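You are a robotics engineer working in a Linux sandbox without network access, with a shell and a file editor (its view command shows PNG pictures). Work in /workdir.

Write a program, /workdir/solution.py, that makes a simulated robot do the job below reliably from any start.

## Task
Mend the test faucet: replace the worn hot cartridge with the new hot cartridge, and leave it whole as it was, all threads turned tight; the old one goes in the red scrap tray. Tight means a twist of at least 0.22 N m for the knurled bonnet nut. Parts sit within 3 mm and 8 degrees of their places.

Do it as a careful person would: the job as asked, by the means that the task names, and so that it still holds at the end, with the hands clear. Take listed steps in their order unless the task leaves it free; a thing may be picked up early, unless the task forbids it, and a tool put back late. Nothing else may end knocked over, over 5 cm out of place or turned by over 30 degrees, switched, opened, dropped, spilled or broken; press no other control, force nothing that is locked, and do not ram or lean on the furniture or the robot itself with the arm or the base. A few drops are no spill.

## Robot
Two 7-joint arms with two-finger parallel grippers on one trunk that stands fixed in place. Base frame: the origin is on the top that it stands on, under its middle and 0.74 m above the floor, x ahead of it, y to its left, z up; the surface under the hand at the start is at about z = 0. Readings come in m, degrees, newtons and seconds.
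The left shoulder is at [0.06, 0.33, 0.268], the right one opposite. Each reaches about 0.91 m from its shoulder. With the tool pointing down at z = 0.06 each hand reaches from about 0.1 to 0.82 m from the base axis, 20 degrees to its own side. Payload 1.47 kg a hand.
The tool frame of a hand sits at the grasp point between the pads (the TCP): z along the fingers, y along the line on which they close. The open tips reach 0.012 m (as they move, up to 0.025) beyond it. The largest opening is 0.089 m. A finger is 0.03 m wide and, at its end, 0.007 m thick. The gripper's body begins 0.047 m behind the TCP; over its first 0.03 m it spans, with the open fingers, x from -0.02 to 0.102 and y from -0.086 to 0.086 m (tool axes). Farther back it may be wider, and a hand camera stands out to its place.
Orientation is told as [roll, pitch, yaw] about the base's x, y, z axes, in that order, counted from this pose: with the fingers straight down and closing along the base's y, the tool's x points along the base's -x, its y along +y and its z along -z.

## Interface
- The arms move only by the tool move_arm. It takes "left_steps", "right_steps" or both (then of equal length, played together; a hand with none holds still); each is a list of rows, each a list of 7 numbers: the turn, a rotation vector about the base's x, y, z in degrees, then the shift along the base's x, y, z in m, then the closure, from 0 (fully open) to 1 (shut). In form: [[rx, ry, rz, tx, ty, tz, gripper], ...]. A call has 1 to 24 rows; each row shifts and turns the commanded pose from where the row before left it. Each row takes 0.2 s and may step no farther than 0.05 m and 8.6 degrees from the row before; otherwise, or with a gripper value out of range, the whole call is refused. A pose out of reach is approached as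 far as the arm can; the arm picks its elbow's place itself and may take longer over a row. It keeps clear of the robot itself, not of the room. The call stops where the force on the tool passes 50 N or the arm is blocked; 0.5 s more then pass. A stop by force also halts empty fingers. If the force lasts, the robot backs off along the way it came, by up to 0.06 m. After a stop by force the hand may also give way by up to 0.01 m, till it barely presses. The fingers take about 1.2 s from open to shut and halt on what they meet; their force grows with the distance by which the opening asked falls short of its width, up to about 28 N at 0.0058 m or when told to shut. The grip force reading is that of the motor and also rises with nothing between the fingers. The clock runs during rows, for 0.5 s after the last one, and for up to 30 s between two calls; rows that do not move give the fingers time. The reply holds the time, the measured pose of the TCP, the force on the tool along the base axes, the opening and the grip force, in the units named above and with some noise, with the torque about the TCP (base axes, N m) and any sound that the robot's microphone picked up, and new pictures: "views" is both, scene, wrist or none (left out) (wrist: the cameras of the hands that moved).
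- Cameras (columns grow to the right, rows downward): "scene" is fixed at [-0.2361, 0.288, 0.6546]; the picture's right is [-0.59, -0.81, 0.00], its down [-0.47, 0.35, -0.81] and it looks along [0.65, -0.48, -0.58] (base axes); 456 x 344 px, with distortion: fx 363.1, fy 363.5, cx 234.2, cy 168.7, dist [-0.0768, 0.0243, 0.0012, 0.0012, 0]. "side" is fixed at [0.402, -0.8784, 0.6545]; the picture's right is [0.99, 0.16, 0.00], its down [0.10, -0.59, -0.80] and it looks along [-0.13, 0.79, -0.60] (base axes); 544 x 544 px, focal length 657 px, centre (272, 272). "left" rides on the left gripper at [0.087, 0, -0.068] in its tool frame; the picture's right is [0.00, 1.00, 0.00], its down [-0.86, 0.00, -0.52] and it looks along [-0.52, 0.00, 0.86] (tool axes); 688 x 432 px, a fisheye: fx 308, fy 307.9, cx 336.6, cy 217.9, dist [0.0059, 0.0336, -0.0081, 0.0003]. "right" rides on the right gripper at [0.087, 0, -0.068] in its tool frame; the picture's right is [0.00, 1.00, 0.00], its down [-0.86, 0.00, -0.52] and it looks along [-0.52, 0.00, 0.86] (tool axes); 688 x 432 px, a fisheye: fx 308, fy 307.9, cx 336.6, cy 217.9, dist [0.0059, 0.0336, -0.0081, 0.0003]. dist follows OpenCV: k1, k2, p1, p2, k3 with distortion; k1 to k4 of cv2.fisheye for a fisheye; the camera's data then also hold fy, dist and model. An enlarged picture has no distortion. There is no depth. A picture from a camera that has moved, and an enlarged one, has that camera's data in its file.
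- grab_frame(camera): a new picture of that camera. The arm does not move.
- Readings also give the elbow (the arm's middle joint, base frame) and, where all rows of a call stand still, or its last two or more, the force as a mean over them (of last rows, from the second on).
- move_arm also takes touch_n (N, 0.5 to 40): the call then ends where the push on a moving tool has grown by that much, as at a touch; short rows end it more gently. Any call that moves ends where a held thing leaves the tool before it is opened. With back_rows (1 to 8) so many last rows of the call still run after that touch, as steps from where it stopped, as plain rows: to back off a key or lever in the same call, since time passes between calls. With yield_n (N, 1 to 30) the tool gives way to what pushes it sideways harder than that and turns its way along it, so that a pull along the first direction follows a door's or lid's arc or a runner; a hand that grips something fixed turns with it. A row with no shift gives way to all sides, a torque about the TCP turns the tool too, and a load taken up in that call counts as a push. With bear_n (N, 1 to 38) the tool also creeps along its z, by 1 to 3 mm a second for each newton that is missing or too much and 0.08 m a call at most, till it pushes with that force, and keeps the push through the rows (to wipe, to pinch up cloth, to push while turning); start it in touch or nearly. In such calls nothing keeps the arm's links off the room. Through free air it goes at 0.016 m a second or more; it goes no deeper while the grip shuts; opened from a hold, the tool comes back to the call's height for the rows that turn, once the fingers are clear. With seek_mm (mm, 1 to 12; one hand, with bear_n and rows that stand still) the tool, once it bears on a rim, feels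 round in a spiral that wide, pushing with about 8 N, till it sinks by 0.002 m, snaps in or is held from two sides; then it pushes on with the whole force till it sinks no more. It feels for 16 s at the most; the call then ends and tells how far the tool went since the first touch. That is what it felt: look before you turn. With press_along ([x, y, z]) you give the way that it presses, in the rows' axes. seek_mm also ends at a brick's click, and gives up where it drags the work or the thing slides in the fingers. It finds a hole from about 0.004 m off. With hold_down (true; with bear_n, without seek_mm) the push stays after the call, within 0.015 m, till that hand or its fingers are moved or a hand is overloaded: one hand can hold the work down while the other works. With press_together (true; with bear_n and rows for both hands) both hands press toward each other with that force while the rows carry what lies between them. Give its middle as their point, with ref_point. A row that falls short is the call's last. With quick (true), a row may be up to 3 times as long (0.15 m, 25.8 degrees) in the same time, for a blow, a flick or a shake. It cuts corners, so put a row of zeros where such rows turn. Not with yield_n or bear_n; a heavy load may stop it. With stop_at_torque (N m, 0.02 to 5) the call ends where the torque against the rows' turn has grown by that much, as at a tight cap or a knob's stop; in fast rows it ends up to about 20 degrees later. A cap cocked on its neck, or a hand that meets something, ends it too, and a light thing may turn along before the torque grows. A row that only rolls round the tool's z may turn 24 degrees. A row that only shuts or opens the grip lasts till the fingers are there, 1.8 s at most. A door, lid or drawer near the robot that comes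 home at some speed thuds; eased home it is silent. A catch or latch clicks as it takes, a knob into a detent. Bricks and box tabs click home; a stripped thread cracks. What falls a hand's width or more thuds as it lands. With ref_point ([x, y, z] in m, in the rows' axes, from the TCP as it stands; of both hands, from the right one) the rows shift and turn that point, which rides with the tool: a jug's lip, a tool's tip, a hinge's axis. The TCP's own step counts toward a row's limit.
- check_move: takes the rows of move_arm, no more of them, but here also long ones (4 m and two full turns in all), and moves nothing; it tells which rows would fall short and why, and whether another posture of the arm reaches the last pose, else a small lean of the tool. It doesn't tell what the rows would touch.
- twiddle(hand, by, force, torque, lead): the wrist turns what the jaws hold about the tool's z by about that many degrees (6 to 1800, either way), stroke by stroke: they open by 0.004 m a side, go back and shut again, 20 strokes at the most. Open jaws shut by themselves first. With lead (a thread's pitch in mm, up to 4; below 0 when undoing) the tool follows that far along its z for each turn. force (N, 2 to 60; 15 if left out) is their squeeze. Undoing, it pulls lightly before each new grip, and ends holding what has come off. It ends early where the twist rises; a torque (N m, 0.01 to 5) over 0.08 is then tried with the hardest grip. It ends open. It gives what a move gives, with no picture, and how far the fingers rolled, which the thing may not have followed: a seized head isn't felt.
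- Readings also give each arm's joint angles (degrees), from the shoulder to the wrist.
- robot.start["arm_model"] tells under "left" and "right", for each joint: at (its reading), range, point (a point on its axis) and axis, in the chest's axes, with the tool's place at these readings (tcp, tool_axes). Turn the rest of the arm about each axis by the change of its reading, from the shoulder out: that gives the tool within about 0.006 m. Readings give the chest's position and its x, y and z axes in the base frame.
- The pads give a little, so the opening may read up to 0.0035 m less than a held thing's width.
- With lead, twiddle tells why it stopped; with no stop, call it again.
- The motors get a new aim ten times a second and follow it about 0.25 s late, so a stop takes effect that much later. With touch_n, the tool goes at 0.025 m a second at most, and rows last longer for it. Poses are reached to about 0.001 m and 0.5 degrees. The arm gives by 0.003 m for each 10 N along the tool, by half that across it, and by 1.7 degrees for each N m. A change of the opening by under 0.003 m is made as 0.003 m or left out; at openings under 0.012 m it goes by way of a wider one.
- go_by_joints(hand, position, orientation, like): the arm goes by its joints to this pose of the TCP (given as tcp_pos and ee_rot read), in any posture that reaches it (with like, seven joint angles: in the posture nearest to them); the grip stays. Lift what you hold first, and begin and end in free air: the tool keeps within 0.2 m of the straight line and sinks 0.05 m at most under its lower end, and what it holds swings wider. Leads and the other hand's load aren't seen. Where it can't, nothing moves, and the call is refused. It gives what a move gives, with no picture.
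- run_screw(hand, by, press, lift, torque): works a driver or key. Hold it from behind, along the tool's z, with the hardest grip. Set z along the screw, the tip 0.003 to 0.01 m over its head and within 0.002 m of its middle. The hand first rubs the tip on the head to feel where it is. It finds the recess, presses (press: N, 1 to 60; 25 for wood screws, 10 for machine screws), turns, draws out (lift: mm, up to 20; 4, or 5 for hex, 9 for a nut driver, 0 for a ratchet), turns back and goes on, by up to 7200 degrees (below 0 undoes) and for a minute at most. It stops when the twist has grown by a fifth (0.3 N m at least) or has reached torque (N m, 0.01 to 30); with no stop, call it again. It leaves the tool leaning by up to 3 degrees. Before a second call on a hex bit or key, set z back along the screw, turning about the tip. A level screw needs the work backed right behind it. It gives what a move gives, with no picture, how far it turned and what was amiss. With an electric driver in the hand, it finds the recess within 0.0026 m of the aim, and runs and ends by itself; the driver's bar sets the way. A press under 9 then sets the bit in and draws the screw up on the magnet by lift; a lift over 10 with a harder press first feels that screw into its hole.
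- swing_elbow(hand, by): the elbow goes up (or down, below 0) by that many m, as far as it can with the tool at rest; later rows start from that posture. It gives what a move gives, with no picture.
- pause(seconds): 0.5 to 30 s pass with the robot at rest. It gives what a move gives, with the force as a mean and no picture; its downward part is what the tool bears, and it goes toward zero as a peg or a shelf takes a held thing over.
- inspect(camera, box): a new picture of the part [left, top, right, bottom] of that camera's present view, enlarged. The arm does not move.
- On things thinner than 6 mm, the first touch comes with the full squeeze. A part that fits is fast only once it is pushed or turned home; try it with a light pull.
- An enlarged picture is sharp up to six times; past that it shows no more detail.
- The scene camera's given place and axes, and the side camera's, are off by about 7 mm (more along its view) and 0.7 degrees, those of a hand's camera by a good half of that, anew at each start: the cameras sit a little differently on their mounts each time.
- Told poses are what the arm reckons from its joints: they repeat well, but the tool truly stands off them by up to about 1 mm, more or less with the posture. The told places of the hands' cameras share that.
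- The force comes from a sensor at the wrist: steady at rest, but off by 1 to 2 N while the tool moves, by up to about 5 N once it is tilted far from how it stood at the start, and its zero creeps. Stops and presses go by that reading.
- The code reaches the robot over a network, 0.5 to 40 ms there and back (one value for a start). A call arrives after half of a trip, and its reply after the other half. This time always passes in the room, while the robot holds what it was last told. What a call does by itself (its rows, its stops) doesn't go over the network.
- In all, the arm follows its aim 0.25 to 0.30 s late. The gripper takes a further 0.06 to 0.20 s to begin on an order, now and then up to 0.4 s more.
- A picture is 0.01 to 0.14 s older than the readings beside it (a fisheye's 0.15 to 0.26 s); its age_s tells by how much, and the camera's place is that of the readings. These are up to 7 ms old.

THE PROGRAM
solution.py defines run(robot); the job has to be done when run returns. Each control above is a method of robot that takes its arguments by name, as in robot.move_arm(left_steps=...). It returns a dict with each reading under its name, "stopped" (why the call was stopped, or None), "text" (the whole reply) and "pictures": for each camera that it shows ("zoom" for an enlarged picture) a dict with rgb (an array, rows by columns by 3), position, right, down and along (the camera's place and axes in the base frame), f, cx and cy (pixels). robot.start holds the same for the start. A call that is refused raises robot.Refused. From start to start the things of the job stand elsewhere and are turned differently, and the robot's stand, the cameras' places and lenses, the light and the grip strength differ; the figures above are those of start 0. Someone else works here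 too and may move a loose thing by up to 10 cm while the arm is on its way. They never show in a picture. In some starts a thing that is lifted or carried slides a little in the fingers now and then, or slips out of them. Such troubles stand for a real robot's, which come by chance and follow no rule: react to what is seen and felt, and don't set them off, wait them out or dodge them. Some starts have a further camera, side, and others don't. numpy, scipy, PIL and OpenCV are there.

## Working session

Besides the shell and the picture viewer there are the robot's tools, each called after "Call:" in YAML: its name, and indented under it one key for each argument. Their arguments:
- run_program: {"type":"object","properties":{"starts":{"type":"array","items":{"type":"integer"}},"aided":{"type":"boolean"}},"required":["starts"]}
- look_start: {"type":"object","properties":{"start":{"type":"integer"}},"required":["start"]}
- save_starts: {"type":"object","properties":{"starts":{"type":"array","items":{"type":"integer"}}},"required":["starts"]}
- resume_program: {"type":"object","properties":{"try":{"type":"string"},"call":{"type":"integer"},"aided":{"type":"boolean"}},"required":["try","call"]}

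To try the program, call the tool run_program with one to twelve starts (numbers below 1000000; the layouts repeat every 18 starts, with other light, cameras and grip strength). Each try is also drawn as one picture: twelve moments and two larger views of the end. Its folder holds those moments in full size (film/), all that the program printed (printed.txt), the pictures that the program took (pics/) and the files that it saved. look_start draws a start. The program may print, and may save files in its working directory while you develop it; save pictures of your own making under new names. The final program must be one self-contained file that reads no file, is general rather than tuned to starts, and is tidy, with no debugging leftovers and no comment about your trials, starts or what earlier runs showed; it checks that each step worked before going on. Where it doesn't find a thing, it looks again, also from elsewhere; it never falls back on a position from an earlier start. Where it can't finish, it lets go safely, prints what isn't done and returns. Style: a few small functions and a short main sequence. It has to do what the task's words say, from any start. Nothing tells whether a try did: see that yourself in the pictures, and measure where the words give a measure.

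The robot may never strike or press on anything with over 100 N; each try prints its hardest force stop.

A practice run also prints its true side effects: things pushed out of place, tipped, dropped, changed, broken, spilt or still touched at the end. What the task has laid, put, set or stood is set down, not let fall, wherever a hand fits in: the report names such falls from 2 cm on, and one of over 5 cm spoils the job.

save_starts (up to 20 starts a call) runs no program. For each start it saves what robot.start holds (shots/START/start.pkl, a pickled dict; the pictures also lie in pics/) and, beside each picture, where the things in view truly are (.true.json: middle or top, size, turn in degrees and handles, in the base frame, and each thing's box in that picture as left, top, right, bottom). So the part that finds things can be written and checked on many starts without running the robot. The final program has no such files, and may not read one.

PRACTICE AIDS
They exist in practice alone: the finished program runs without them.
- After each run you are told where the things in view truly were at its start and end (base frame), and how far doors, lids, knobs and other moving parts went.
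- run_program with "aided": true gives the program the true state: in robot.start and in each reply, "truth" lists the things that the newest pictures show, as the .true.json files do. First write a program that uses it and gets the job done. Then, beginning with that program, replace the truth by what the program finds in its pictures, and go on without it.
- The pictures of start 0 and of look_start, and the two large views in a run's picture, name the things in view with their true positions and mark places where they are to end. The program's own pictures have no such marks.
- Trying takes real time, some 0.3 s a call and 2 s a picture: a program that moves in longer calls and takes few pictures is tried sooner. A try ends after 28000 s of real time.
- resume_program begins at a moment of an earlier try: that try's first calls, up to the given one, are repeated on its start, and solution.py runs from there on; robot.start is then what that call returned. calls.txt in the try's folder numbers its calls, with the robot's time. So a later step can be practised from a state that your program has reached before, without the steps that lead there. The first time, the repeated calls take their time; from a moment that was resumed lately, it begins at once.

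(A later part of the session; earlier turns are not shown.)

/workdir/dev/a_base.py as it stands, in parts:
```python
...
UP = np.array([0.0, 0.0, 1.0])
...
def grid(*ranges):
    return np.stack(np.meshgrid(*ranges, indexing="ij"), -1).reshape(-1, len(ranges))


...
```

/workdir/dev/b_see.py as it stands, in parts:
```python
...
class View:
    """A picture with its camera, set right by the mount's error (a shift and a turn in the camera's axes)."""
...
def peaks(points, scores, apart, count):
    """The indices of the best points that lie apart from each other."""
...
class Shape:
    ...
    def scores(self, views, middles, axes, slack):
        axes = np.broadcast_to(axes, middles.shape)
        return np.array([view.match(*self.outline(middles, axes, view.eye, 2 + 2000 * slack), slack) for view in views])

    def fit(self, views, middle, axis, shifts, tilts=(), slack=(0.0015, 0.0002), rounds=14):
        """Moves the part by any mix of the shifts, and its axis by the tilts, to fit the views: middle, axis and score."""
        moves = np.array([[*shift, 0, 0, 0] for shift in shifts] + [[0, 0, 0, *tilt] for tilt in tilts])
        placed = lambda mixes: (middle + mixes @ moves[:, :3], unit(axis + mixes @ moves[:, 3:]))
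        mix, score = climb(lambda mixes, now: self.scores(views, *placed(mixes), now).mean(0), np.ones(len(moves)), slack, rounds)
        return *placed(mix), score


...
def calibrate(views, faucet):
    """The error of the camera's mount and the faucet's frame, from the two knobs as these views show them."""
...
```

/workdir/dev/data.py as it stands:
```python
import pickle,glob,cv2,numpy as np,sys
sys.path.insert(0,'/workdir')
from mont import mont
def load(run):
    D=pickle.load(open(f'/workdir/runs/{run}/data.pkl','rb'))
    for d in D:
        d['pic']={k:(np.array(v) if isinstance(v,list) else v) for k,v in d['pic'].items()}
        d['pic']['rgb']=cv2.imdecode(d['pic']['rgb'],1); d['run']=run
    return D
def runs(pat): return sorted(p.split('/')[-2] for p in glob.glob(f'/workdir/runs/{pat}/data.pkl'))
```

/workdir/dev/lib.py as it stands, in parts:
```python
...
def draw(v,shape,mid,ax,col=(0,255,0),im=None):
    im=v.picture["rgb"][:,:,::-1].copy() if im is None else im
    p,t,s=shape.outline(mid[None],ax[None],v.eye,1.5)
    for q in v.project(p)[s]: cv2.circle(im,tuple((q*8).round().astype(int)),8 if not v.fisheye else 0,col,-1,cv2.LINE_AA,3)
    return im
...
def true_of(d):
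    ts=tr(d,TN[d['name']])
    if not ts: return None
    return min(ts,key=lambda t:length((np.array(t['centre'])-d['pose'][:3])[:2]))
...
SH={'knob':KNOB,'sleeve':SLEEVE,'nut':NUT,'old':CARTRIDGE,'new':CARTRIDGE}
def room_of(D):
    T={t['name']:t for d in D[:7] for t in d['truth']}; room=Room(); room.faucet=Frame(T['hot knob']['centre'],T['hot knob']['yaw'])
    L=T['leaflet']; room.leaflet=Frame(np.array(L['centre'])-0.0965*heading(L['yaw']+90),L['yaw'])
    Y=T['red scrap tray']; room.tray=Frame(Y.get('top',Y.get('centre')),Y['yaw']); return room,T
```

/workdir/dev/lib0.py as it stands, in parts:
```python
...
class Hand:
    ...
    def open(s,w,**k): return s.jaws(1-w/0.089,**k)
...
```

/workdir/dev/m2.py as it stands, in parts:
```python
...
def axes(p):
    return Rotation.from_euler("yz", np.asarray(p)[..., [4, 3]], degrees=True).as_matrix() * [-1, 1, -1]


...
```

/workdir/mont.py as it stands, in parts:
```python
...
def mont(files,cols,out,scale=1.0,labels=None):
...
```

```bash
cd /workdir/dev; cat > t18.py <<'E'
from lib import *
C=pickle.load(open('cal.pkl','rb')); rg=np.random.default_rng(0)
res=collections.defaultdict(list); ims=[];lab=[]
for r in runs('014*')[::2]+runs('016*'):
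    for d in load(r):
        if d['kind']=='zoom' and d['tag'] in('held','carried') and true_of(d):
            t=true_of(d); v=View(d['pic'],C[r]); sh=SH[d['name']]; A=d['axes']; c=np.array(t['centre'])
            # true axis: tilt about hand y
            yaw=d['pose'][3]; cands=[Rotation.from_rotvec(A[:,1]*s*t['tilt'],degrees=True).apply(UP) for s in(1,-1)]
            ax=max(cands,key=lambda a:sh.fit([v],c,a,0.001*np.eye(3),rounds=5)[2])
            out=[]
            for k in range(4):
                m0=c+A@(rg.uniform(-1,1,3)*[0.003,0.0005,0.006]); a0=Rotation.from_rotvec(A[:,1]*rg.uniform(-6,6),degrees=True).apply(ax)
                m,a,s=sh.fit([v],m0,a0,A.T*[[0.003],[0.0007],[0.004]],[0.08*np.cross(A[:,1],a0)],(0.003,0.0002),16)
                out.append([*(A.T@(m-c)*1000),np.degrees(np.cross(ax,a)@A[:,1]),s])
            out=np.array(out); b=out[out[:,4].argmax()]
            res[d['name']].append(f"{r[-2:]} {d['tag']:8s} tilt {t['tilt']:5.1f} htilt {d['pose'][4]:4.0f} best {b.round(2)} spread {np.ptp(out,axis=0).round(2)}")
for k in res:
    print(k); print('\n'.join(res[k]))
E
time python t18.py
```

```text
knob
18 carried  tilt   0.0 htilt   -0 best [ 0.65  0.13 -0.32 -0.34  0.57] spread [0.12 0.01 0.08 0.11 0.  ]
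18 carried  tilt   0.0 htilt    0 best [ 0.4  -0.4   0.12 -0.19  0.5 ] spread [0.07 0.02 0.04 0.05 0.  ]
20 carried  tilt   0.0 htilt   -0 best [ 1.17  1.98 -0.25  0.21  0.56] spread [0.04 0.02 0.03 0.06 0.  ]
20 carried  tilt   0.0 htilt    0 best [-0.02  1.53 -0.43  0.12  0.5 ] spread [0.06 0.02 0.04 0.03 0.  ]
24 carried  tilt   0.0 htilt    0 best [-1.03  0.06 -0.13  0.09  0.52] spread [0.17 0.   0.11 0.11 0.  ]
24 carried  tilt   0.0 htilt    0 best [-1.25  0.67  0.46 -0.09  0.48] spread [0.17 0.01 0.12 0.26 0.  ]
26 carried  tilt   0.0 htilt   -0 best [-0.99  0.34  0.04  0.01  0.57] spread [0.04 0.01 0.03 0.03 0.  ]
30 carried  tilt   1.0 htilt    0 best [-1.75 -0.34 -0.02 -0.84  0.51] spread [0.13 0.01 0.09 0.05 0.  ]
30 carried  tilt   0.0 htilt    0 best [-1.7   0.62 -0.1  -0.17  0.52] spread [0.15 0.01 0.11 0.09 0.  ]
36 held     tilt   0.0 htilt    0 best [ 0.17 -1.19 -0.4   0.16  0.46] spread [0.08 0.02 0.06 0.08 0.  ]
36 carried  tilt   0.0 htilt    0 best [ 0.39 -0.08 -0.38  0.35  0.53] spread [0.09 0.01 0.06 0.06 0.  ]
36 held     tilt   0.0 htilt  -30 best [-2.67 -1.09  2.55  2.65  0.33] spread [10.41  1.31  5.59  2.73  0.05]
36 carried  tilt  80.0 htilt   50 best [-5.12 -1.33  5.23  5.09  0.31] spread [2.97 0.36 2.12 0.11 0.01]
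36 held     tilt  90.0 htilt  -30 best [ 0.44 -1.55 -1.32 -0.02  0.46] spread [0.28 0.02 0.58 1.18 0.02]
36 carried  tilt 150.0 htilt   30 best [ 1.75 -0.46 -0.84 -0.66  0.47] spread [ 0.29  0.09  5.03 14.32  0.21]
38 held     tilt   0.0 htilt    0 best [ 0.07 -1.05 -1.09 -0.04  0.44] spread [0.29 0.03 0.2  0.19 0.  ]
38 carried  tilt   0.0 htilt    0 best [-0.67 -0.58 -0.41 -0.38  0.56] spread [0.08 0.01 0.06 0.05 0.  ]
38 held     tilt   0.0 htilt  -30 best [-16.43   0.17  10.19   6.19   0.38] spread [15.07  1.72  8.44  2.66  0.05]
38 carried  tilt  80.0 htilt   50 best [-12.28   1.2    6.85   6.26   0.38] spread [8.71 1.28 6.47 0.16 0.05]
38 held     tilt 180.0 htilt  -30 best [-1.77  0.52  3.27  7.83  0.35] spread [1.12 0.55 0.89 0.06 0.03]
38 carried  tilt 120.0 htilt   30 best [-1.13  0.88 -1.1  -0.56  0.55] spread [7.18 1.21 7.41 5.51 0.18]
41 held     tilt   3.0 htilt    0 best [-0.26 -0.51 -0.03  2.93  0.36] spread [0.1  0.02 0.08 0.05 0.  ]
41 carried  tilt   3.0 htilt    0 best [-0.69 -0.58  0.1   3.07  0.38] spread [0.14 0.06 0.07 0.08 0.  ]
41 held     tilt   0.0 htilt  -30 best [-13.93   1.12   8.95   5.86   0.41] spread [0.67 0.31 0.53 0.03 0.  ]
41 carried  tilt  83.0 htilt   50 best [-17.05   1.18  12.82   3.07   0.33] spread [10.31  0.26  7.54  0.27  0.02]
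41 held     tilt  94.0 htilt  -30 best [-0.4   1.66 -0.29  2.18  0.45] spread [0.18 0.02 0.15 0.11 0.  ]
41 carried  tilt 154.0 htilt   30 best [ 1.16  1.22 -1.38  1.98  0.47] spread [0.05 0.02 0.13 0.38 0.  ]
47 held     tilt   0.0 htilt    0 best [-0.64 -1.37  0.14 -0.12  0.44] spread [0.07 0.01 0.05 0.05 0.  ]
47 carried  tilt   0.0 htilt   -0 best [-1.51 -1.2  -0.65 -0.19  0.54] spread [0.02 0.01 0.01 0.03 0.  ]
47 held     tilt   0.0 htilt  -30 best [-15.18   0.15   9.96   5.53   0.34] spread [10.86  0.88  5.14  0.33  0.03]
47 carried  tilt  80.0 htilt   50 best [-12.43   1.84   6.61   6.29   0.32] spread [8.22 1.99 5.89 0.09 0.02]
47 held     tilt 180.0 htilt  -30 best [-12.06   0.9    0.05   3.19   0.53] spread [9.53 1.88 6.22 0.01 0.01]
47 carried  tilt 180.0 htilt   30 best [0.73 0.14 1.31 9.12 0.16] spread [ 6.07  0.44 14.15 15.12  0.07]
new
18 carried  tilt   0.0 htilt    0 best [  4.42  -0.43   8.4  -18.68   0.33] spread [1.93 0.15 2.46 0.78 0.  ]
20 carried  tilt   0.0 htilt   -0 best [  2.94   1.93  10.57 -22.23   0.33] spread [2.44 0.11 1.64 5.65 0.02]
24 carried  tilt   0.0 htilt    0 best [  1.46   0.59   3.9  -14.89   0.34] spread [3.93 0.71 9.48 7.88 0.05]
26 carried  tilt   1.0 htilt  -20 best [-1.12 -0.61 -0.31  0.85  0.45] spread [0.01 0.   0.03 0.07 0.  ]
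30 carried  tilt   0.0 htilt   -0 best [  1.74   0.05   9.96 -22.71   0.35] spread [2.2  0.25 7.97 9.18 0.03]
36 held     tilt   0.0 htilt  -30 best [-0.26 -1.93 -0.54  0.22  0.41] spread [0.47 0.15 0.42 2.26 0.06]
36 carried  tilt  80.0 htilt   50 best [-7.97 -0.83 13.62 12.8   0.31] spread [ 6.36  0.34 10.02  1.42  0.05]
38 held     tilt   0.0 htilt  -30 best [-0.17 -1.51 -0.29  1.72  0.43] spread [ 6.6   0.16 10.62 13.16  0.14]
38 carried  tilt  80.0 htilt   50 best [-0.58 -0.84 -1.51  0.61  0.48] spread [16.54  0.35  4.73 56.    0.19]
47 held     tilt   0.0 htilt  -30 best [ 0.84 -1.27 -0.31  1.47  0.4 ] spread [ 6.59  0.21 10.8  12.34  0.14]
47 carried  tilt  80.0 htilt   50 best [-0.75 -1.59 -1.23  0.61  0.47] spread [ 6.38  0.15 10.36 13.    0.2 ]
sleeve
36 held     tilt   0.0 htilt    0 best [ 0.05 -1.35 -0.55 -0.06  0.49] spread [0.01 0.   0.01 0.02 0.  ]
36 carried  tilt   0.0 htilt   -0 best [-0.43 -1.34 -0.38 -0.14  0.51] spread [0.03 0.01 0.02 0.02 0.  ]
36 held     tilt   0.0 htilt  -30 best [-1.03 -1.49 -0.25  0.    0.41] spread [0.23 0.39 0.82 1.96 0.12]
36 carried  tilt  80.0 htilt   50 best [ 0.4  -0.4   1.3   1.22  0.29] spread [0.36 0.25 0.64 0.88 0.04]
36 held     tilt  90.0 htilt  -30 best [-13.46  -1.89   8.62  -9.99   0.33] spread [0.22 0.08 0.84 2.22 0.02]
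36 carried  tilt 150.0 htilt   30 best [-13.82  -2.02   9.11 -10.92   0.31] spread [1.05 0.2  3.82 9.02 0.03]
38 held     tilt   0.0 htilt   -0 best [-0.18 -1.11 -0.5  -0.07  0.47] spread [0.01 0.01 0.01 0.02 0.  ]
38 carried  tilt   0.0 htilt   -0 best [-0.03 -0.16 -1.26 -0.11  0.53] spread [0.03 0.01 0.03 0.05 0.  ]
38 held     tilt   0.0 htilt  -30 best [-1.32 -1.88  3.23  7.71  0.28] spread [0.34 0.78 0.29 0.15 0.01]
38 carried  tilt  80.0 htilt   50 best [-0.59 -0.71 -1.41 -0.15  0.45] spread [0.18 0.02 0.12 0.04 0.01]
38 held     tilt  90.0 htilt  -30 best [-13.94  -1.     9.34  -9.58   0.28] spread [11.93  2.1   8.59  2.21  0.05]
38 carried  tilt 150.0 htilt   30 best [-16.82  -1.2    9.57 -11.05   0.32] spread [10.5   0.55  9.84  9.52  0.04]
41 held     tilt   0.0 htilt    0 best [-0.7  -0.64 -0.39 -0.03  0.47] spread [0.01 0.   0.01 0.01 0.  ]
41 carried  tilt   0.0 htilt    0 best [-1.16 -0.02  0.37 -0.09  0.49] spread [0.08 0.03 0.11 0.03 0.  ]
41 held     tilt   0.0 htilt  -30 best [-1.35  0.11  0.78 -0.17  0.48] spread [0.48 0.43 3.73 7.04 0.23]
41 carried  tilt  81.0 htilt   50 best [ 0.35  0.01 -0.26 -0.47  0.47] spread [0.12 0.18 0.07 0.08 0.02]
41 held     tilt  90.0 htilt  -30 best [-13.4    0.25  10.17  -7.79   0.28] spread [3.71 0.83 4.07 4.57 0.04]
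41 carried  tilt 150.0 htilt   30 best [-14.59   0.22   8.63 -12.43   0.3 ] spread [12.75  0.99  7.72  3.6   0.03]
47 held     tilt   1.0 htilt   -0 best [-0.59 -0.55 -0.72  0.81  0.41] spread [0.01 0.01 0.   0.03 0.  ]
47 carried  tilt   1.0 htilt   -0 best [-1.23 -1.59 -0.29  0.85  0.49] spread [0.   0.   0.   0.01 0.  ]
47 held     tilt   0.0 htilt  -30 best [ 0.28 -1.39 -0.54 -0.42  0.36] spread [0.24 0.29 0.2  0.27 0.03]
47 carried  tilt  80.0 htilt   50 best [-1.46 -0.98 -1.76 -0.19  0.41] spread [0.86 0.54 4.34 7.33 0.19]
47 held     tilt  90.0 htilt  -20 best [-6.07 -0.63  3.45  0.43  0.22] spread [1.77 1.89 6.39 0.73 0.03]
47 carried  tilt 150.0 htilt   40 best [-12.83  -0.87  11.3   -1.44   0.25] spread [8.63 0.07 7.17 1.21 0.01]
nut
36 held     tilt   0.0 htilt    0 best [-0.4   0.29  0.61 -0.62  0.48] spread [0.1  0.01 0.08 0.08 0.  ]
36 carried  tilt   0.0 htilt    0 best [-2.46  0.51  1.11 -0.65  0.5 ] spread [0.03 0.01 0.02 0.08 0.  ]
36 held     tilt   0.0 htilt  -30 best [-6.21  0.26  4.98 -0.74  0.41] spread [0.57 0.76 0.47 0.18 0.01]
36 carried  tilt  80.0 htilt   50 best [-5.3   0.27  4.49 -0.93  0.42] spread [2.21 0.92 1.93 0.28 0.04]
36 held     tilt  90.0 htilt  -30 best [-3.36 -0.33  1.84  3.43  0.56] spread [0.25 0.05 0.79 3.45 0.04]
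36 carried  tilt 150.0 htilt   30 best [-1.14 -0.46  1.17  2.88  0.7 ] spread [0.13 0.01 0.11 0.11 0.  ]
38 held     tilt   0.0 htilt    0 best [-1.49 -0.21  0.19 -1.32  0.58] spread [0.1  0.03 0.1  0.1  0.  ]
38 carried  tilt   0.0 htilt   -0 best [-1.53 -0.56  0.22 -1.29  0.59] spread [0.15 0.01 0.11 0.04 0.  ]
38 held     tilt   0.0 htilt  -30 best [-4.82 -0.94  3.89 -1.18  0.47] spread [0.21 0.11 0.2  0.08 0.  ]
38 carried  tilt  80.0 htilt   50 best [-4.32  0.    1.92 -0.52  0.48] spread [0.27 0.06 0.26 0.06 0.  ]
38 held     tilt  90.0 htilt  -20 best [-2.23 -0.97 -0.02 -0.18  0.49] spread [ 6.93  1.41 11.69 25.8   0.15]
38 carried  tilt 150.0 htilt   40 best [-1.45 -0.1  -0.18  1.22  0.59] spread [0.09 0.03 0.1  0.21 0.  ]
47 held     tilt   0.0 htilt    0 best [-0.69 -0.9   0.91 -0.96  0.52] spread [0.06 0.   0.05 0.06 0.  ]
47 carried  tilt   0.0 htilt   -0 best [-1.08 -1.29  0.41 -1.41  0.55] spread [0.04 0.01 0.03 0.06 0.  ]
47 held     tilt   0.0 htilt  -30 best [-6.01 -0.62  3.94 -0.87  0.48] spread [0.62 0.11 0.61 0.08 0.01]
47 carried  tilt  80.0 htilt   50 best [-4.34 -1.73  1.88 -0.67  0.37] spread [0.14 0.18 0.12 0.02 0.  ]
47 held     tilt  90.0 htilt  -20 best [-1.59 -1.6  -0.55 -0.03  0.45] spread [ 4.94  0.03  7.12 14.23  0.12]
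47 carried  tilt 150.0 htilt   40 best [-1.89 -1.61 -0.45  0.87  0.53] spread [ 4.63  0.22  6.99 14.38  0.21]
old
36 held     tilt   0.0 htilt    0 best [-0.05 -0.51  0.88  1.07  0.37] spread [11.56  0.48  6.83 25.14  0.12]
36 carried  tilt   0.0 htilt    0 best [-0.42 -0.73  0.39  1.08  0.36] spread [ 6.29  0.37  9.64 22.72  0.06]
36 held     tilt   0.0 htilt  -30 best [-5.55 -1.46  8.36 12.13  0.26] spread [16.2   0.13  4.97 44.2   0.02]
36 carried  tilt  79.0 htilt   50 best [-2.4  -1.04  4.26 12.52  0.28] spread [15.48  0.27  7.77 45.06  0.05]
38 held     tilt   0.0 htilt    0 best [-1.89 -0.72  0.36  1.96  0.41] spread [0.55 0.06 0.65 0.34 0.  ]
38 carried  tilt   0.0 htilt    0 best [  7.24  -1.33   5.26 -22.43   0.35] spread [3.55 0.37 4.39 1.7  0.04]
38 held     tilt   0.0 htilt  -30 best [-1.38 -1.15  0.14  2.    0.41] spread [18.79  0.28  8.16 56.38  0.18]
38 carried  tilt  80.0 htilt   50 best [-0.36  0.39 -1.87  0.95  0.49] spread [13.7   0.42  5.94 44.06  0.23]
47 held     tilt   1.0 htilt   -0 best [-1.62 -1.1   0.95  1.14  0.34] spread [0.67 0.09 0.82 0.57 0.03]
47 carried  tilt   1.0 htilt    0 best [-2.92 -0.85  1.13  0.92  0.33] spread [1.38 0.11 1.54 1.54 0.01]
47 held     tilt   0.0 htilt  -30 best [-1.43 -0.74  0.42  1.16  0.37] spread [10.4   0.12 16.81 13.81  0.12]
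47 carried  tilt  80.0 htilt   50 best [-0.66  0.86 -2.46  0.43  0.45] spread [ 7.73  0.08 12.4  13.07  0.17]
real	1m20.389s
user	1m19.855s
sys	0m0.561s
```

```bash
cd /workdir; for r in runs/01[3456]*; do grep -H -E "TRUTH (seated|held|carried|picked|lifted|down|touched)" $r/log.txt | awk -v r=$r '{ $1=""; print substr(r,6), $0}' | sed -E 's/\[[-0-9., ]+\] //' ; done | grep -E "start(41|19|21|25|27|31|4 |5 |7 |8 )" | cut -c1-110 | head -130
```

```text
014_start19  seated knob -45.0 0 in hand [ 0.3 1.3 63.2] dyaw -0.1
014_start19  lifted knob -45.0 1 in hand [-0.4 0.1 10.7] dyaw -0.3
014_start19  carried knob -15.0 1 in hand [-0.4 0.3 10.7] dyaw -0.1
014_start19  down new 86.0 0 in hand [-0.1 0.1 21.9] dyaw 100.9
014_start19  picked new 86.0 0 in hand [-0.1 -0.6 21.6] dyaw 100.9
014_start19  carried new 86.0 0 in hand [-0.6 0.4 21.4] dyaw 100.9
014_start19  down knob -15.0 0 in hand [0.2 1. 9.9] dyaw -0.1
014_start19  picked knob -15.0 0 in hand [ 0.6 -0.4 10.6] dyaw -0.1
014_start19  carried knob -45.0 0 in hand [ 0.2 -0.2 10.8] dyaw 0.0
014_start19  touched knob -45.0 0 in hand [ 0.4 -0.1 10.3] dyaw -0.1
014_start21  seated knob -45.0 0 in hand [ 0.5 -0.1 63. ] dyaw 0.1
014_start21  lifted knob -45.0 0 in hand [ 0.2 0.2 10.1] dyaw -0.0
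014_start21  carried knob -45.0 0 in hand [ 0.8 0. 10.3] dyaw -0.0
014_start21  down new 55.0 0 in hand [ 0.2 0.3 21.9] dyaw 99.9
014_start21  picked new 55.0 0 in hand [ 0.7 0.2 22.2] dyaw 99.9
014_start21  carried new 55.0 0 in hand [ 0.8 0.3 21.7] dyaw 99.9
014_start21  down knob -45.0 0 in hand [ 0.2 0.3 10.2] dyaw -0.0
014_start21  picked knob -45.0 0 in hand [ 0.5 -0.1 11. ] dyaw 0.0
014_start21  carried knob -45.0 0 in hand [ 0.3 -0.5 10.8] dyaw 0.0
014_start21  touched knob -45.0 0 in hand [ 0.3 0.1 10.3] dyaw 0.0
014_start25  seated knob -90.0 0 in hand [-0.7 -1.5 62.7] dyaw -0.4
014_start25  lifted knob -90.0 0 in hand [-0.4 0.3 10. ] dyaw -0.3
014_start25  carried knob -90.0 0 in hand [-0.8 0. 10. ] dyaw -0.3
014_start25  down new 66.0 0 in hand [11.2 -0.2 18.7] dyaw 156.1
014_start27  seated knob -135.0 0 in hand [ 0.1 -0.1 62.5] dyaw -0.2
014_start27  lifted knob -135.0 0 in hand [-0.4 0.2 4.9] dyaw -0.0
014_start27  carried knob -135.0 0 in hand [-0.2 -0.6 4.4] dyaw 0.0
014_start27  down new -169.0 0 in hand [ 0.3 0.6 22.2] dyaw -34.0
014_start27  picked new -169.0 0 in hand [-0.1 -0.1 22. ] dyaw -34.0
014_start27  carried new -169.0 0 in hand [ 0. -0.4 24.6] dyaw -34.0
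014_start27  down knob -135.0 0 in hand [-0.4 -0.6 10.5] dyaw 0.0
014_start27  picked knob -135.0 0 in hand [-0.3 0.5 10.6] dyaw 0.0
014_start27  carried knob -135.0 0 in hand [-0.3 -0.1 11.2] dyaw 0.0
014_start27  touched knob -135.0 0 in hand [-0.2 -0.2 10.7] dyaw 0.0
014_start31  seated knob -45.0 0 in hand [ 0.3 0.2 63. ] dyaw 0.0
014_start31  lifted knob -45.0 0 in hand [ 0.3 0.3 11.2] dyaw -0.2
014_start31  carried knob -45.0 0 in hand [ 0.2 -0.1 11.1] dyaw -0.2
014_start31  down new 37.0 0 in hand [-0.3 0.7 22. ] dyaw 81.8
014_start31  picked new 38.0 0 in hand [-0.2 -0.3 21.6] dyaw 82.8
014_start31  carried new 38.0 0 in hand [-0.4 0.1 22.3] dyaw 82.8
014_start31  down knob -40.0 0 in hand [ 0.7 0.2 10.1] dyaw 0.2
014_start31  picked knob -40.0 0 in hand [ 0.3 0. 10.4] dyaw 0.2
014_start31  carried knob -44.0 0 in hand [ 0.6 -0.3 11.1] dyaw 1.0
014_start31  touched knob -44.0 0 in hand [ 0.3 -0.2 10.1] dyaw 1.0
015_start41  seated knob -90.0 0 in hand [-1.3 0.9 63.4] dyaw 0.0
015_start41  held knob -90.0 1 in hand [-1.3 -0.6 13.9] dyaw 0.0
015_start41  carried knob -90.0 1 in hand [-1.6 0.2 12.8] dyaw 0.0
015_start41  held knob -90.0 0 in hand [ 0.9 -0.2 13.5] dyaw 60.1
015_start41  carried knob -150.0 90 in hand [ 0.5 0.8 13.6] dyaw 89.9
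016_start41  seated knob -90.0 0 in hand [-1.5 1.4 63.3] dyaw 0.1
016_start41  held knob -90.0 3 in hand [-1.7 -0.5 14.3] dyaw 0.1
016_start41  carried knob -90.0 3 in hand [-1.5 -0.5 14. ] dyaw 0.1
016_start41  held knob -90.0 0 in hand [ 0.9 -0. 14.2] dyaw 75.0
016_start41  carried knob -61.0 83 in hand [ 0.1 -0.5 14.3] dyaw 89.0
016_start41  held knob -65.0 94 in hand [ 1.3 -0.3 15.1] dyaw 84.6
016_start41  carried knob -56.0 154 in hand [ 0.7 0.2 15.1] dyaw 93.9
016_start41  seated sleeve -90.0 0 in hand [ 0.4 0.3 107.3] dyaw -0.1
016_start41  held sleeve -90.0 0 in hand [-0.2 0.2 16.4] dyaw -0.1
016_start41  carried sleeve -90.0 0 in hand [ 0.3 -0.5 15.4] dyaw -0.1
016_start41  held sleeve -90.0 0 in hand [ 1.3 -0.2 16.1] dyaw 45.1
016_start41  carried sleeve -37.0 81 in hand [ 0.4 -0.2 16.6] dyaw 83.4
016_start41  held sleeve -30.0 90 in hand [ 2. -0. 11.6] dyaw 90.2
016_start41  carried sleeve 5.0 150 in hand [ 2.3 -0.1 11.4] dyaw 124.5
016_start41  seated nut -90.0 0 in hand [ -0.3 -0.8 104.1] dyaw 45.2
```

```bash
cd /workdir/dev; cat > t18.py <<'E'
from lib import *
C=pickle.load(open('cal.pkl','rb')); rg=np.random.default_rng(0)
class Slot(View):
    def match(self,points,tangents,shown,slack):
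        return View.match(self,points,tangents,shown&(np.abs((points-self.eye)@self.axes[0])<self.half),slack)
res=collections.defaultdict(list); ims=[];lab=[]
K=float(sys.argv[1])
for r in runs('014*')+runs('016*'):
    for d in load(r):
        if d['kind']=='zoom' and d['tag'] in('held','carried') and true_of(d) and abs(d['pose'][4])<2:
            if d['name']=='knob' and rg.random()<0.6: continue
            t=true_of(d); v=Slot(d['pic'],C[r]); sh=SH[d['name']]; A=d['axes']; c=np.array(t['centre'])
            v.half=K*d['width']/2
            def match(points,tangents,shown,slack,v=v,A=A,d=d): return View.match(v,points,tangents,shown&(np.abs((points-d['pose'][:3])@A[:,1])<v.half),slack)
            v.match=match
            out=[]
            for k in range(4):
                m0=c+A@(rg.uniform(-1,1,3)*[0.005,0.000,0.006]); m0-=A[:,1]*((m0-d['pose'][:3])@A[:,1]); a0=UP
                P=m0+grid(np.arange(-0.008,0.0081,0.001),[0],np.arange(-0.009,0.0091,0.001))@A.T
                s=sh.scores([v],P,a0,0.0005)[0]
                F=[sh.fit([v],P[i],a0,A.T*[[0.001],[0.0005],[0.001]],[0.02*A[:,0]],(0.0005,0.0002),8) for i in peaks(P,s,0.003,3)]
                m,a,s=max(F,key=lambda f:f[2])
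                out.append([*(A.T@(m-c)*1000),np.degrees(np.cross(UP,a)@A[:,1]),s])
            out=np.array(out); b=out[out[:,4].argmax()]
            res[d['name']].append(f"{r[-2:]} {d['tag']:8s} tilt {t['tilt']:5.1f} best {b.round(2)} inhand {(A.T@(m-d['pose'][:3])*1000).round(1)} spread {np.ptp(out,axis=0).round(2)}")
for k in res:
    print(k); print('\n'.join(res[k]))
E
time python t18.py 0.9
```

```text
knob
18 carried  tilt   0.0 best [ 1.01  0.14 -0.55 -0.09  0.6 ] inhand [ 1.7 -0.2 10.9] spread [0.04 0.   0.02 0.01 0.  ]
19 carried  tilt   1.0 best [ 0.35 -0.66  0.38 -0.22  0.5 ] inhand [-0.1 -0.3 11.1] spread [0.03 0.   0.02 0.03 0.  ]
20 carried  tilt   0.0 best [ 0.97  1.99 -0.11  0.12  0.56] inhand [1.9 1.4 9.9] spread [0.12 0.03 0.07 0.08 0.  ]
20 carried  tilt   0.0 best [-0.03  1.55 -0.43  0.14  0.49] inhand [ 0.4  1.  10.3] spread [0.08 0.   0.04 0.12 0.  ]
21 carried  tilt   0.0 best [-1.34  0.25  0.12  0.07  0.6 ] inhand [-0.5  0.3 10.4] spread [0.04 0.   0.03 0.01 0.  ]
23 carried  tilt   0.0 best [ 0.05 -1.   -0.49 -0.08  0.61] inhand [-1.8 -0.5 10.8] spread [0.01 0.   0.01 0.01 0.  ]
26 carried  tilt   0.0 best [-1.01  0.31  0.05 -0.01  0.59] inhand [-0.7  0.4 10.6] spread [0.07 0.01 0.05 0.06 0.  ]
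27 carried  tilt   0.0 best [-0.16 -0.17 -0.39 -0.    0.54] inhand [-0.4 -0.8  4. ] spread [0.02 0.01 0.01 0.   0.  ]
27 carried  tilt   0.0 best [-0.32 -0.82 -0.53 -0.03  0.5 ] inhand [-0.6 -0.9 10.7] spread [0.06 0.   0.03 0.03 0.  ]
30 carried  tilt   0.0 best [-1.68  0.63 -0.11 -0.16  0.54] inhand [-2.3  0.7 10.5] spread [0.07 0.01 0.05 0.05 0.  ]
36 carried  tilt   0.0 best [ 0.02 -0.12 -0.15  0.14  0.56] inhand [-0.7 -0.6 12.3] spread [0.08 0.01 0.05 0.05 0.  ]
38 held     tilt   0.0 best [ 0.41 -1.1  -1.34  0.14  0.48] inhand [ 0.4 -0.6 11.7] spread [0.2  0.03 0.15 0.1  0.  ]
38 carried  tilt   0.0 best [-0.4  -0.56 -0.58 -0.2   0.61] inhand [-0.4 -0.7 11.6] spread [0.06 0.01 0.03 0.08 0.  ]
new
18 carried  tilt   0.0 best [ 2.01 -0.47 -0.73 -0.05  0.31] inhand [ 1.  -0.5 21.2] spread [0.08 0.   0.08 0.1  0.  ]
19 carried  tilt   0.0 best [ 1.59 -0.42 -0.48  0.11  0.28] inhand [ 0.9 -0.1 21. ] spread [0.18 0.   0.19 0.19 0.  ]
20 carried  tilt   0.0 best [ 0.57  1.52 -0.7   0.43  0.38] inhand [ 0.9  0.9 20.4] spread [0.82 0.   0.92 0.92 0.  ]
21 carried  tilt   0.0 best [-0.59  0.51 -1.1  -0.1   0.33] inhand [ 0.1  0.8 20.7] spread [0.1  0.   0.1  0.12 0.  ]
24 carried  tilt   0.0 best [-1.4   0.75 -0.88  0.3   0.35] inhand [ 0.7  0.4 21.9] spread [0.26 0.02 0.29 0.25 0.  ]
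27 carried  tilt   0.0 best [ 0.01 -0.42 -1.09  0.22  0.36] inhand [ 0.4 -0.8 23. ] spread [0.39 0.01 0.47 0.35 0.  ]
30 carried  tilt   0.0 best [-1.18  0.   -0.54 -0.11  0.33] inhand [-0.3 -0.3 21.2] spread [0.08 0.   0.1  0.07 0.  ]
31 carried  tilt   0.0 best [-0.96 -0.34 -0.67 -0.01  0.32] inhand [-1.4 -0.2 21.7] spread [0.05 0.   0.05 0.06 0.  ]
sleeve
36 held     tilt   0.0 best [ 0.02 -1.36 -0.52 -0.04  0.48] inhand [-0.5 -1.1 15.4] spread [0.02 0.01 0.02 0.03 0.  ]
36 carried  tilt   0.0 best [-0.46 -1.37 -0.34 -0.14  0.5 ] inhand [-0.5 -0.9 15.2] spread [0.01 0.01 0.01 0.01 0.  ]
38 held     tilt   0.0 best [-0.21 -1.11 -0.47 -0.06  0.47] inhand [ 0.2 -0.4 14. ] spread [0.02 0.01 0.04 0.02 0.  ]
38 carried  tilt   0.0 best [-0.04 -0.15 -1.25 -0.13  0.52] inhand [ 0.3 -0.6 14.1] spread [0.02 0.   0.03 0.02 0.  ]
41 held     tilt   0.0 best [-0.72 -0.66 -0.37 -0.02  0.48] inhand [-0.9 -0.5 16. ] spread [0.03 0.01 0.03 0.03 0.  ]
41 carried  tilt   0.0 best [-1.17 -0.07  0.39 -0.07  0.51] inhand [-0.9 -0.6 15.8] spread [0.01 0.02 0.01 0.01 0.  ]
47 held     tilt   1.0 best [-0.63 -0.59 -0.68 -0.16  0.43] inhand [-1.  -0.4 14.6] spread [0.01 0.01 0.01 0.01 0.  ]
47 carried  tilt   1.0 best [-1.24 -1.62 -0.28 -0.15  0.53] inhand [-0.8 -0.4 14.5] spread [0.01 0.02 0.01 0.02 0.  ]
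nut
36 held     tilt   0.0 best [-1.21  0.27  1.28 -1.2   0.54] inhand [-1.1  0.  19.1] spread [0.03 0.03 0.02 0.07 0.  ]
36 carried  tilt   0.0 best [-2.93  0.43  1.5  -0.94  0.56] inhand [-1.4  0.2 19.5] spread [0.03 0.01 0.03 0.02 0.  ]
38 held     tilt   0.0 best [-2.   -0.22  0.62 -1.59  0.67] inhand [-2.9 -0.1 19.1] spread [0.06 0.   0.05 0.07 0.  ]
38 carried  tilt   0.0 best [-2.33 -0.53  0.91 -1.73  0.68] inhand [-2.7 -0.1 19.3] spread [0.1  0.01 0.09 0.13 0.  ]
47 held     tilt   0.0 best [-1.21 -0.86  1.36 -1.26  0.58] inhand [-2.5 -0.4 18.8] spread [0.04 0.   0.03 0.08 0.  ]
47 carried  tilt   0.0 best [-1.68 -1.25  0.92 -1.78  0.62] inhand [-2.8 -0.5 18.6] spread [0.06 0.01 0.06 0.02 0.  ]
old
36 held     tilt   0.0 best [ 0.46 -0.59  0.29  0.48  0.29] inhand [ 0.8 -0.9 23.2] spread [0.71 0.   0.78 0.76 0.  ]
36 carried  tilt   0.0 best [ 0.12 -0.79 -0.19  0.46  0.32] inhand [ 0.2 -1.  23.1] spread [0.21 0.01 0.22 0.27 0.  ]
38 held     tilt   0.0 best [-1.06 -0.68 -0.65  1.11  0.32] inhand [-1.  -0.4 23. ] spread [0.8  0.01 0.89 0.71 0.  ]
38 carried  tilt   0.0 best [ 0.43 -1.34 -0.93  0.14  0.37] inhand [-1.2 -0.8 23.1] spread [1.45 0.06 1.65 1.45 0.01]
47 held     tilt   1.0 best [-0.55 -0.59 -0.21  0.6   0.3 ] inhand [ 0.7 -0.4 22.9] spread [0.26 0.02 0.29 0.23 0.  ]
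47 carried  tilt   1.0 best [-1.32 -0.6  -0.71  0.08  0.29] inhand [ 1.2  0.  22.6] spread [0.15 0.01 0.16 0.17 0.  ]
real	0m32.449s
user	0m32.288s
sys	0m0.340s
```

```bash
cd /workdir/dev; cat > t19.py <<'E'
from lib import *
SEAT={'knob':0.077,'sleeve':0.030,'nut':0.042,'old':0.034}
ims=[];lab=[]
for r in runs('016*')+runs('014*')[::2]:
    D=load(r); room,T=room_of(D); V=[View(d['pic']) for d in D[:4]]
    m,f=calibrate(V,room.faucet)
    for d in D:
        if d['kind']=='zoom' and d['tag'] in('seated','fitted'):
            v=View(d['pic'],m); sh=SH[d['name']]; A=d['axes']; c=f.origin+UP*(SEAT[d['name']]+sh.height/2)
            mm,a,s=sh.fit([v],c,UP,0.001*np.eye(3),slack=(0.001,0.0002))
            m2,a,s2=sh.fit([v],c,UP,0.001*np.eye(3)[:2],slack=(0.001,0.0002))
            print(r,d['name'],d['tag'],'tool',(A.T@(mm-c)*1000).round(1),'%.2f'%s,'flat',(A.T@(m2-c)*1000).round(1),'%.2f'%s2,'true',(A.T@(np.array(true_of(d)['centre'])-c)*1000).round(1))
            if r[-2:] in('36','47') : ims.append(cv2.resize(draw(v,sh,mm,UP),(400,400),interpolation=cv2.INTER_AREA)); lab.append(r+d['name'])
mont(ims,4,'/workdir/view/a.png',1,lab)
E
python t19.py
```

```text
cal 6 rms 0.65 [ 3.6 -4.7 -0.7] [0.04 0.12 0.1 ]
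016_start36 knob seated tool [0.1 0.4 0.6] 0.55 flat [ 0.5  0.4 -0. ] 0.53 true [-0.5  1.1  0.5]
016_start36 sleeve seated tool [-0.5  0.2  0.1] 0.54 flat [-0.5  0.2 -0. ] 0.54 true [-0.5  1.1 -0.5]
016_start36 nut seated tool [-0.6  0.   0.3] 0.55 flat [-0.4  0.  -0. ] 0.55 true [ 0.4  1.1 -0.5]
016_start36 old seated tool [-3.9  0.1  4.7] 0.32 flat [-0.3  0.2 -0. ] 0.35 true [-0.5  1.1 -0. ]
cal 7 rms 0.74 [  1.3  -2.5 -13.1] [ 0.15 -0.07 -0.03]
016_start38 knob seated tool [-0.3  0.7 -0.4] 0.61 flat [-0.6  0.7 -0. ] 0.59 true [-0.1  2.   0.5]
016_start38 sleeve seated tool [-0.5  0.4 -0.5] 0.56 flat [-0.7  0.4 -0. ] 0.55 true [-0.1  2.  -0.5]
016_start38 nut seated tool [-0.2  0.4 -0.6] 0.59 flat [-0.5  0.4 -0. ] 0.58 true [ 1.4  1.5 -0.5]
016_start38 old seated tool [-4.4  0.5  4.6] 0.36 flat [-1.   0.5 -0. ] 0.35 true [-0.1  2.  -0. ]
cal 7 rms 0.72 [-4.1 -1.8 -0.6] [-0.23  0.22  0.07]
016_start41 knob seated tool [-0.1 -0.1  0.4] 0.59 flat [ 0.2 -0.1  0. ] 0.58 true [0.6 0.2 0.5]
016_start41 sleeve seated tool [-0.6  0.2  0.8] 0.49 flat [-0.3  0.2 -0. ] 0.47 true [ 0.6  0.2 -0.5]
016_start41 nut seated tool [-0.8 -0.   0.3] 0.59 flat [-0.7 -0.  -0. ] 0.59 true [ 0.5 -0.3 -0.5]
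cal 7 rms 0.67 [-2.  -2.  -4.6] [0.06 0.48 0.12]
016_start47 knob seated tool [-0.1  0.7 -0.3] 0.55 flat [-0.3  0.7 -0. ] 0.55 true [0.5 2.1 0.5]
016_start47 sleeve seated tool [-0.3  0.6 -0.5] 0.53 flat [-0.6  0.5 -0. ] 0.52 true [ 0.5  2.1 -0.5]
016_start47 nut seated tool [-0.2  0.3 -0.4] 0.61 flat [-0.4  0.3 -0. ] 0.61 true [ 1.9  1.1 -0.5]
016_start47 old seated tool [-1.2  0.5  1.2] 0.34 flat [-0.4  0.5  0. ] 0.34 true [0.6 2.1 0. ]
cal 6 rms 0.84 [-0.5 -3.1  6.6] [-0.02  0.28  0.12]
014_start18 knob seated tool [-0.1  0.1  0.4] 0.58 flat [ 0.3  0.1 -0. ] 0.57 true [-1.4  1.   0.5]
014_start18 knob fitted tool [ 0.2  0.4 -0.2] 0.57 flat [0.  0.4 0. ] 0.56 true [-1.4  1.  -1.5]
cal 7 rms 0.56 [-1.8  2.4  9. ] [0.11 0.13 0.05]
014_start20 knob seated tool [ 0.3 -0.6 -0.1] 0.53 flat [ 0.2 -0.6 -0. ] 0.53 true [-0.3 -0.9  0.5]
014_start20 knob fitted tool [-0.5  0.3  0. ] 0.53 flat [-0.4  0.3 -0. ] 0.53 true [-0.3 -0.9  0.5]
cal 7 rms 0.53 [-2.1 -0.1  0.7] [0.25 0.03 0.  ]
014_start22 knob seated tool [-0.5 -0.3 -0. ] 0.57 flat [-0.5 -0.3  0. ] 0.57 true [-0.3 -1.8  0.5]
cal 7 rms 0.77 [ 5.2 -0.1  8.2] [-0.23  0.21  0.15]
014_start24 knob seated tool [0.3 0.8 0.5] 0.57 flat [ 0.7  0.8 -0. ] 0.55 true [ 1.2 -0.2  0.5]
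014_start24 knob fitted tool [-0.4  0.4 -0.1] 0.56 flat [-0.5  0.4  0. ] 0.56 true [ 1.2 -0.2  0.5]
cal 7 rms 0.59 [4.1 0.2 1.8] [0.17 0.09 0.08]
014_start26 knob seated tool [-0.3  0.2 -0.8] 0.59 flat [-0.9  0.2  0. ] 0.56 true [0.7 0.2 0.5]
cal 7 rms 0.59 [-1.9  1.5 -1.2] [0.01 0.15 0.06]
014_start30 knob seated tool [0.4 0.1 0.8] 0.59 flat [1.  0.1 0. ] 0.56 true [ 1.5 -0.4  0.5]
014_start30 knob fitted tool [0.3 0.2 0.2] 0.58 flat [0.4 0.2 0. ] 0.58 true [ 1.5 -0.4 -1.5]
```

View /workdir/view/a.png

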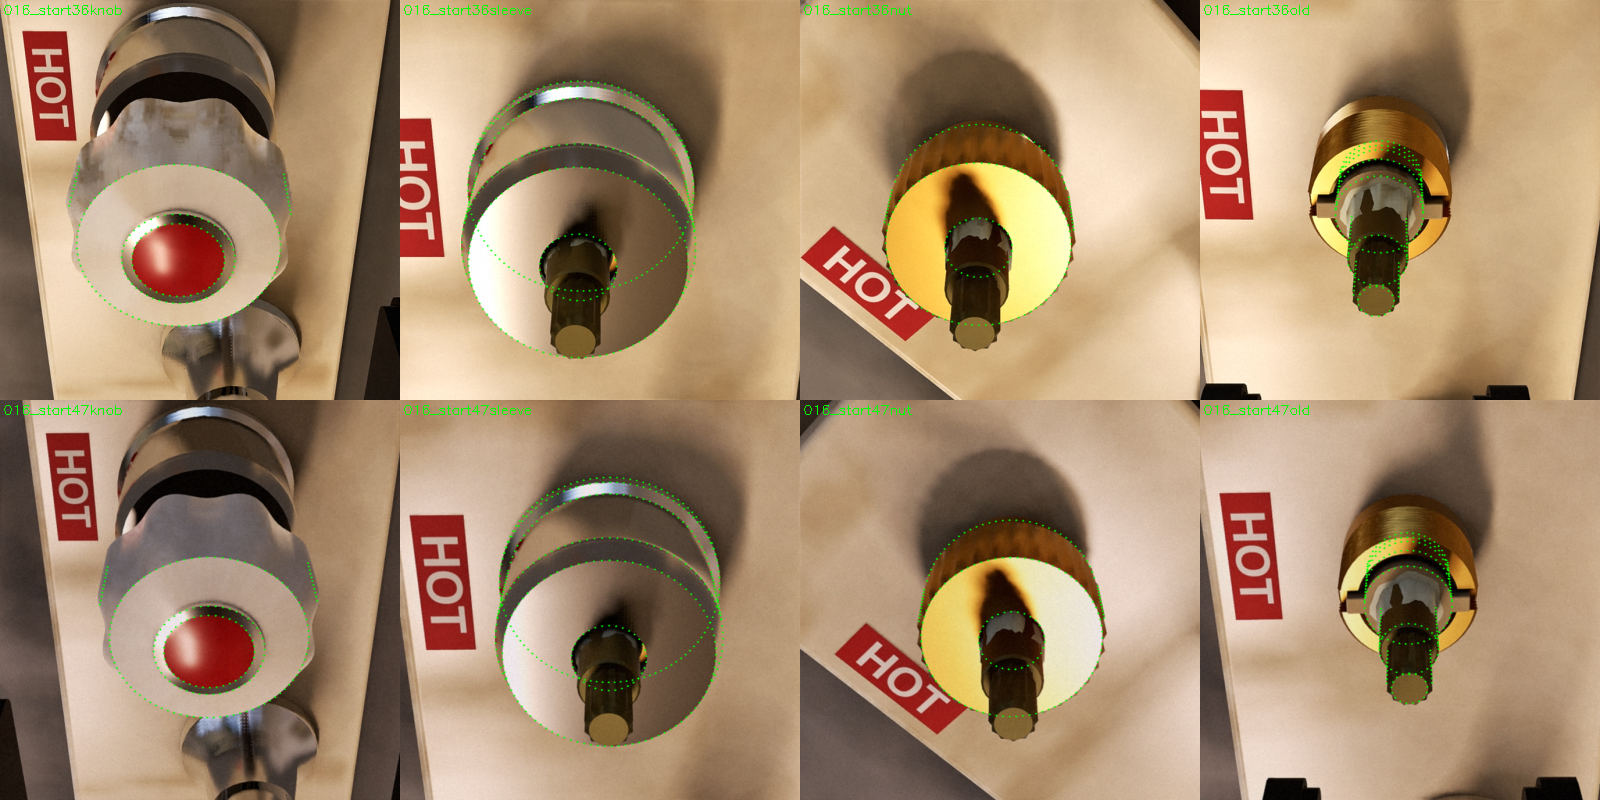

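```bash
cd /workdir; ls runs/013_start*/ | head -30; f=runs/013_start4/log.txt; grep -n -E "GAP|DONE|FAILED" runs/013_start*/log.txt runs/012_start*/log.txt | cut -c1-150; n=$(grep -n "GAP new" $f | cut -d: -f1); sed -n "$((n-4)),\$p" $f | sed -E "s/'j' ?//; s/ j \[[^]]*\]//" | cut -c1-260 | head -110
```

```text
runs/013_start4/:
calls.txt
film
film.png
log.txt
pics
printed.txt
solution.py

runs/013_start5/:
calls.txt
film
film.png
log.txt
pics
printed.txt
solution.py

runs/013_start7/:
calls.txt
film
film.png
log.txt
pics
printed.txt
solution.py

runs/013_start8/:
calls.txt
filmgrep: runs/012_start*/log.txt: No such file or directory
sed: invalid option -- '4'
Usage: sed [OPTION]... {script-only-if-no-other-script} [input-file]...

  -n, --quiet, --silent
                 suppress automatic printing of pattern space
      --debug
                 annotate program execution
  -e script, --expression=script
                 add the script to the commands to be executed
  -f script-file, --file=script-file
                 add the contents of script-file to the commands to be executed
  --follow-symlinks
                 follow symlinks when processing in place
  -i[SUFFIX], --in-place[=SUFFIX]
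                 edit files in place (makes backup if SUFFIX supplied)
  -l N, --line-length=N
                 specify the desired line-wrap length for the 'l' command
  --posix
                 disable all GNU extensions.
  -E, -r, --regexp-extended
                 use extended regular expressions in the script
                 (for portability use POSIX -E).
  -s, --separate
                 consider files as separate rather than as a single,
                 continuous long stream.
      --sandbox
                 operate in sandbox mode (disable e/r/w commands).
  -u, --unbuffered
                 load minimal amounts of data from the input files and flush
                 the output buffers more often
  -z, --null-data
                 separate lines by NUL characters
      --help     display this help and exit
      --version  output version information and exit

If no -e, --expression, -f, or --file option is given, then the first
non-option argument is taken as the sed script to interpret.  All
remaining arguments are names of input files; if no input files are
specified, then the standard input is read.

GNU sed home page: <https://www.gnu.org/software/sed/>.
General help using GNU software: <https://www.gnu.org/gethelp/>.
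```

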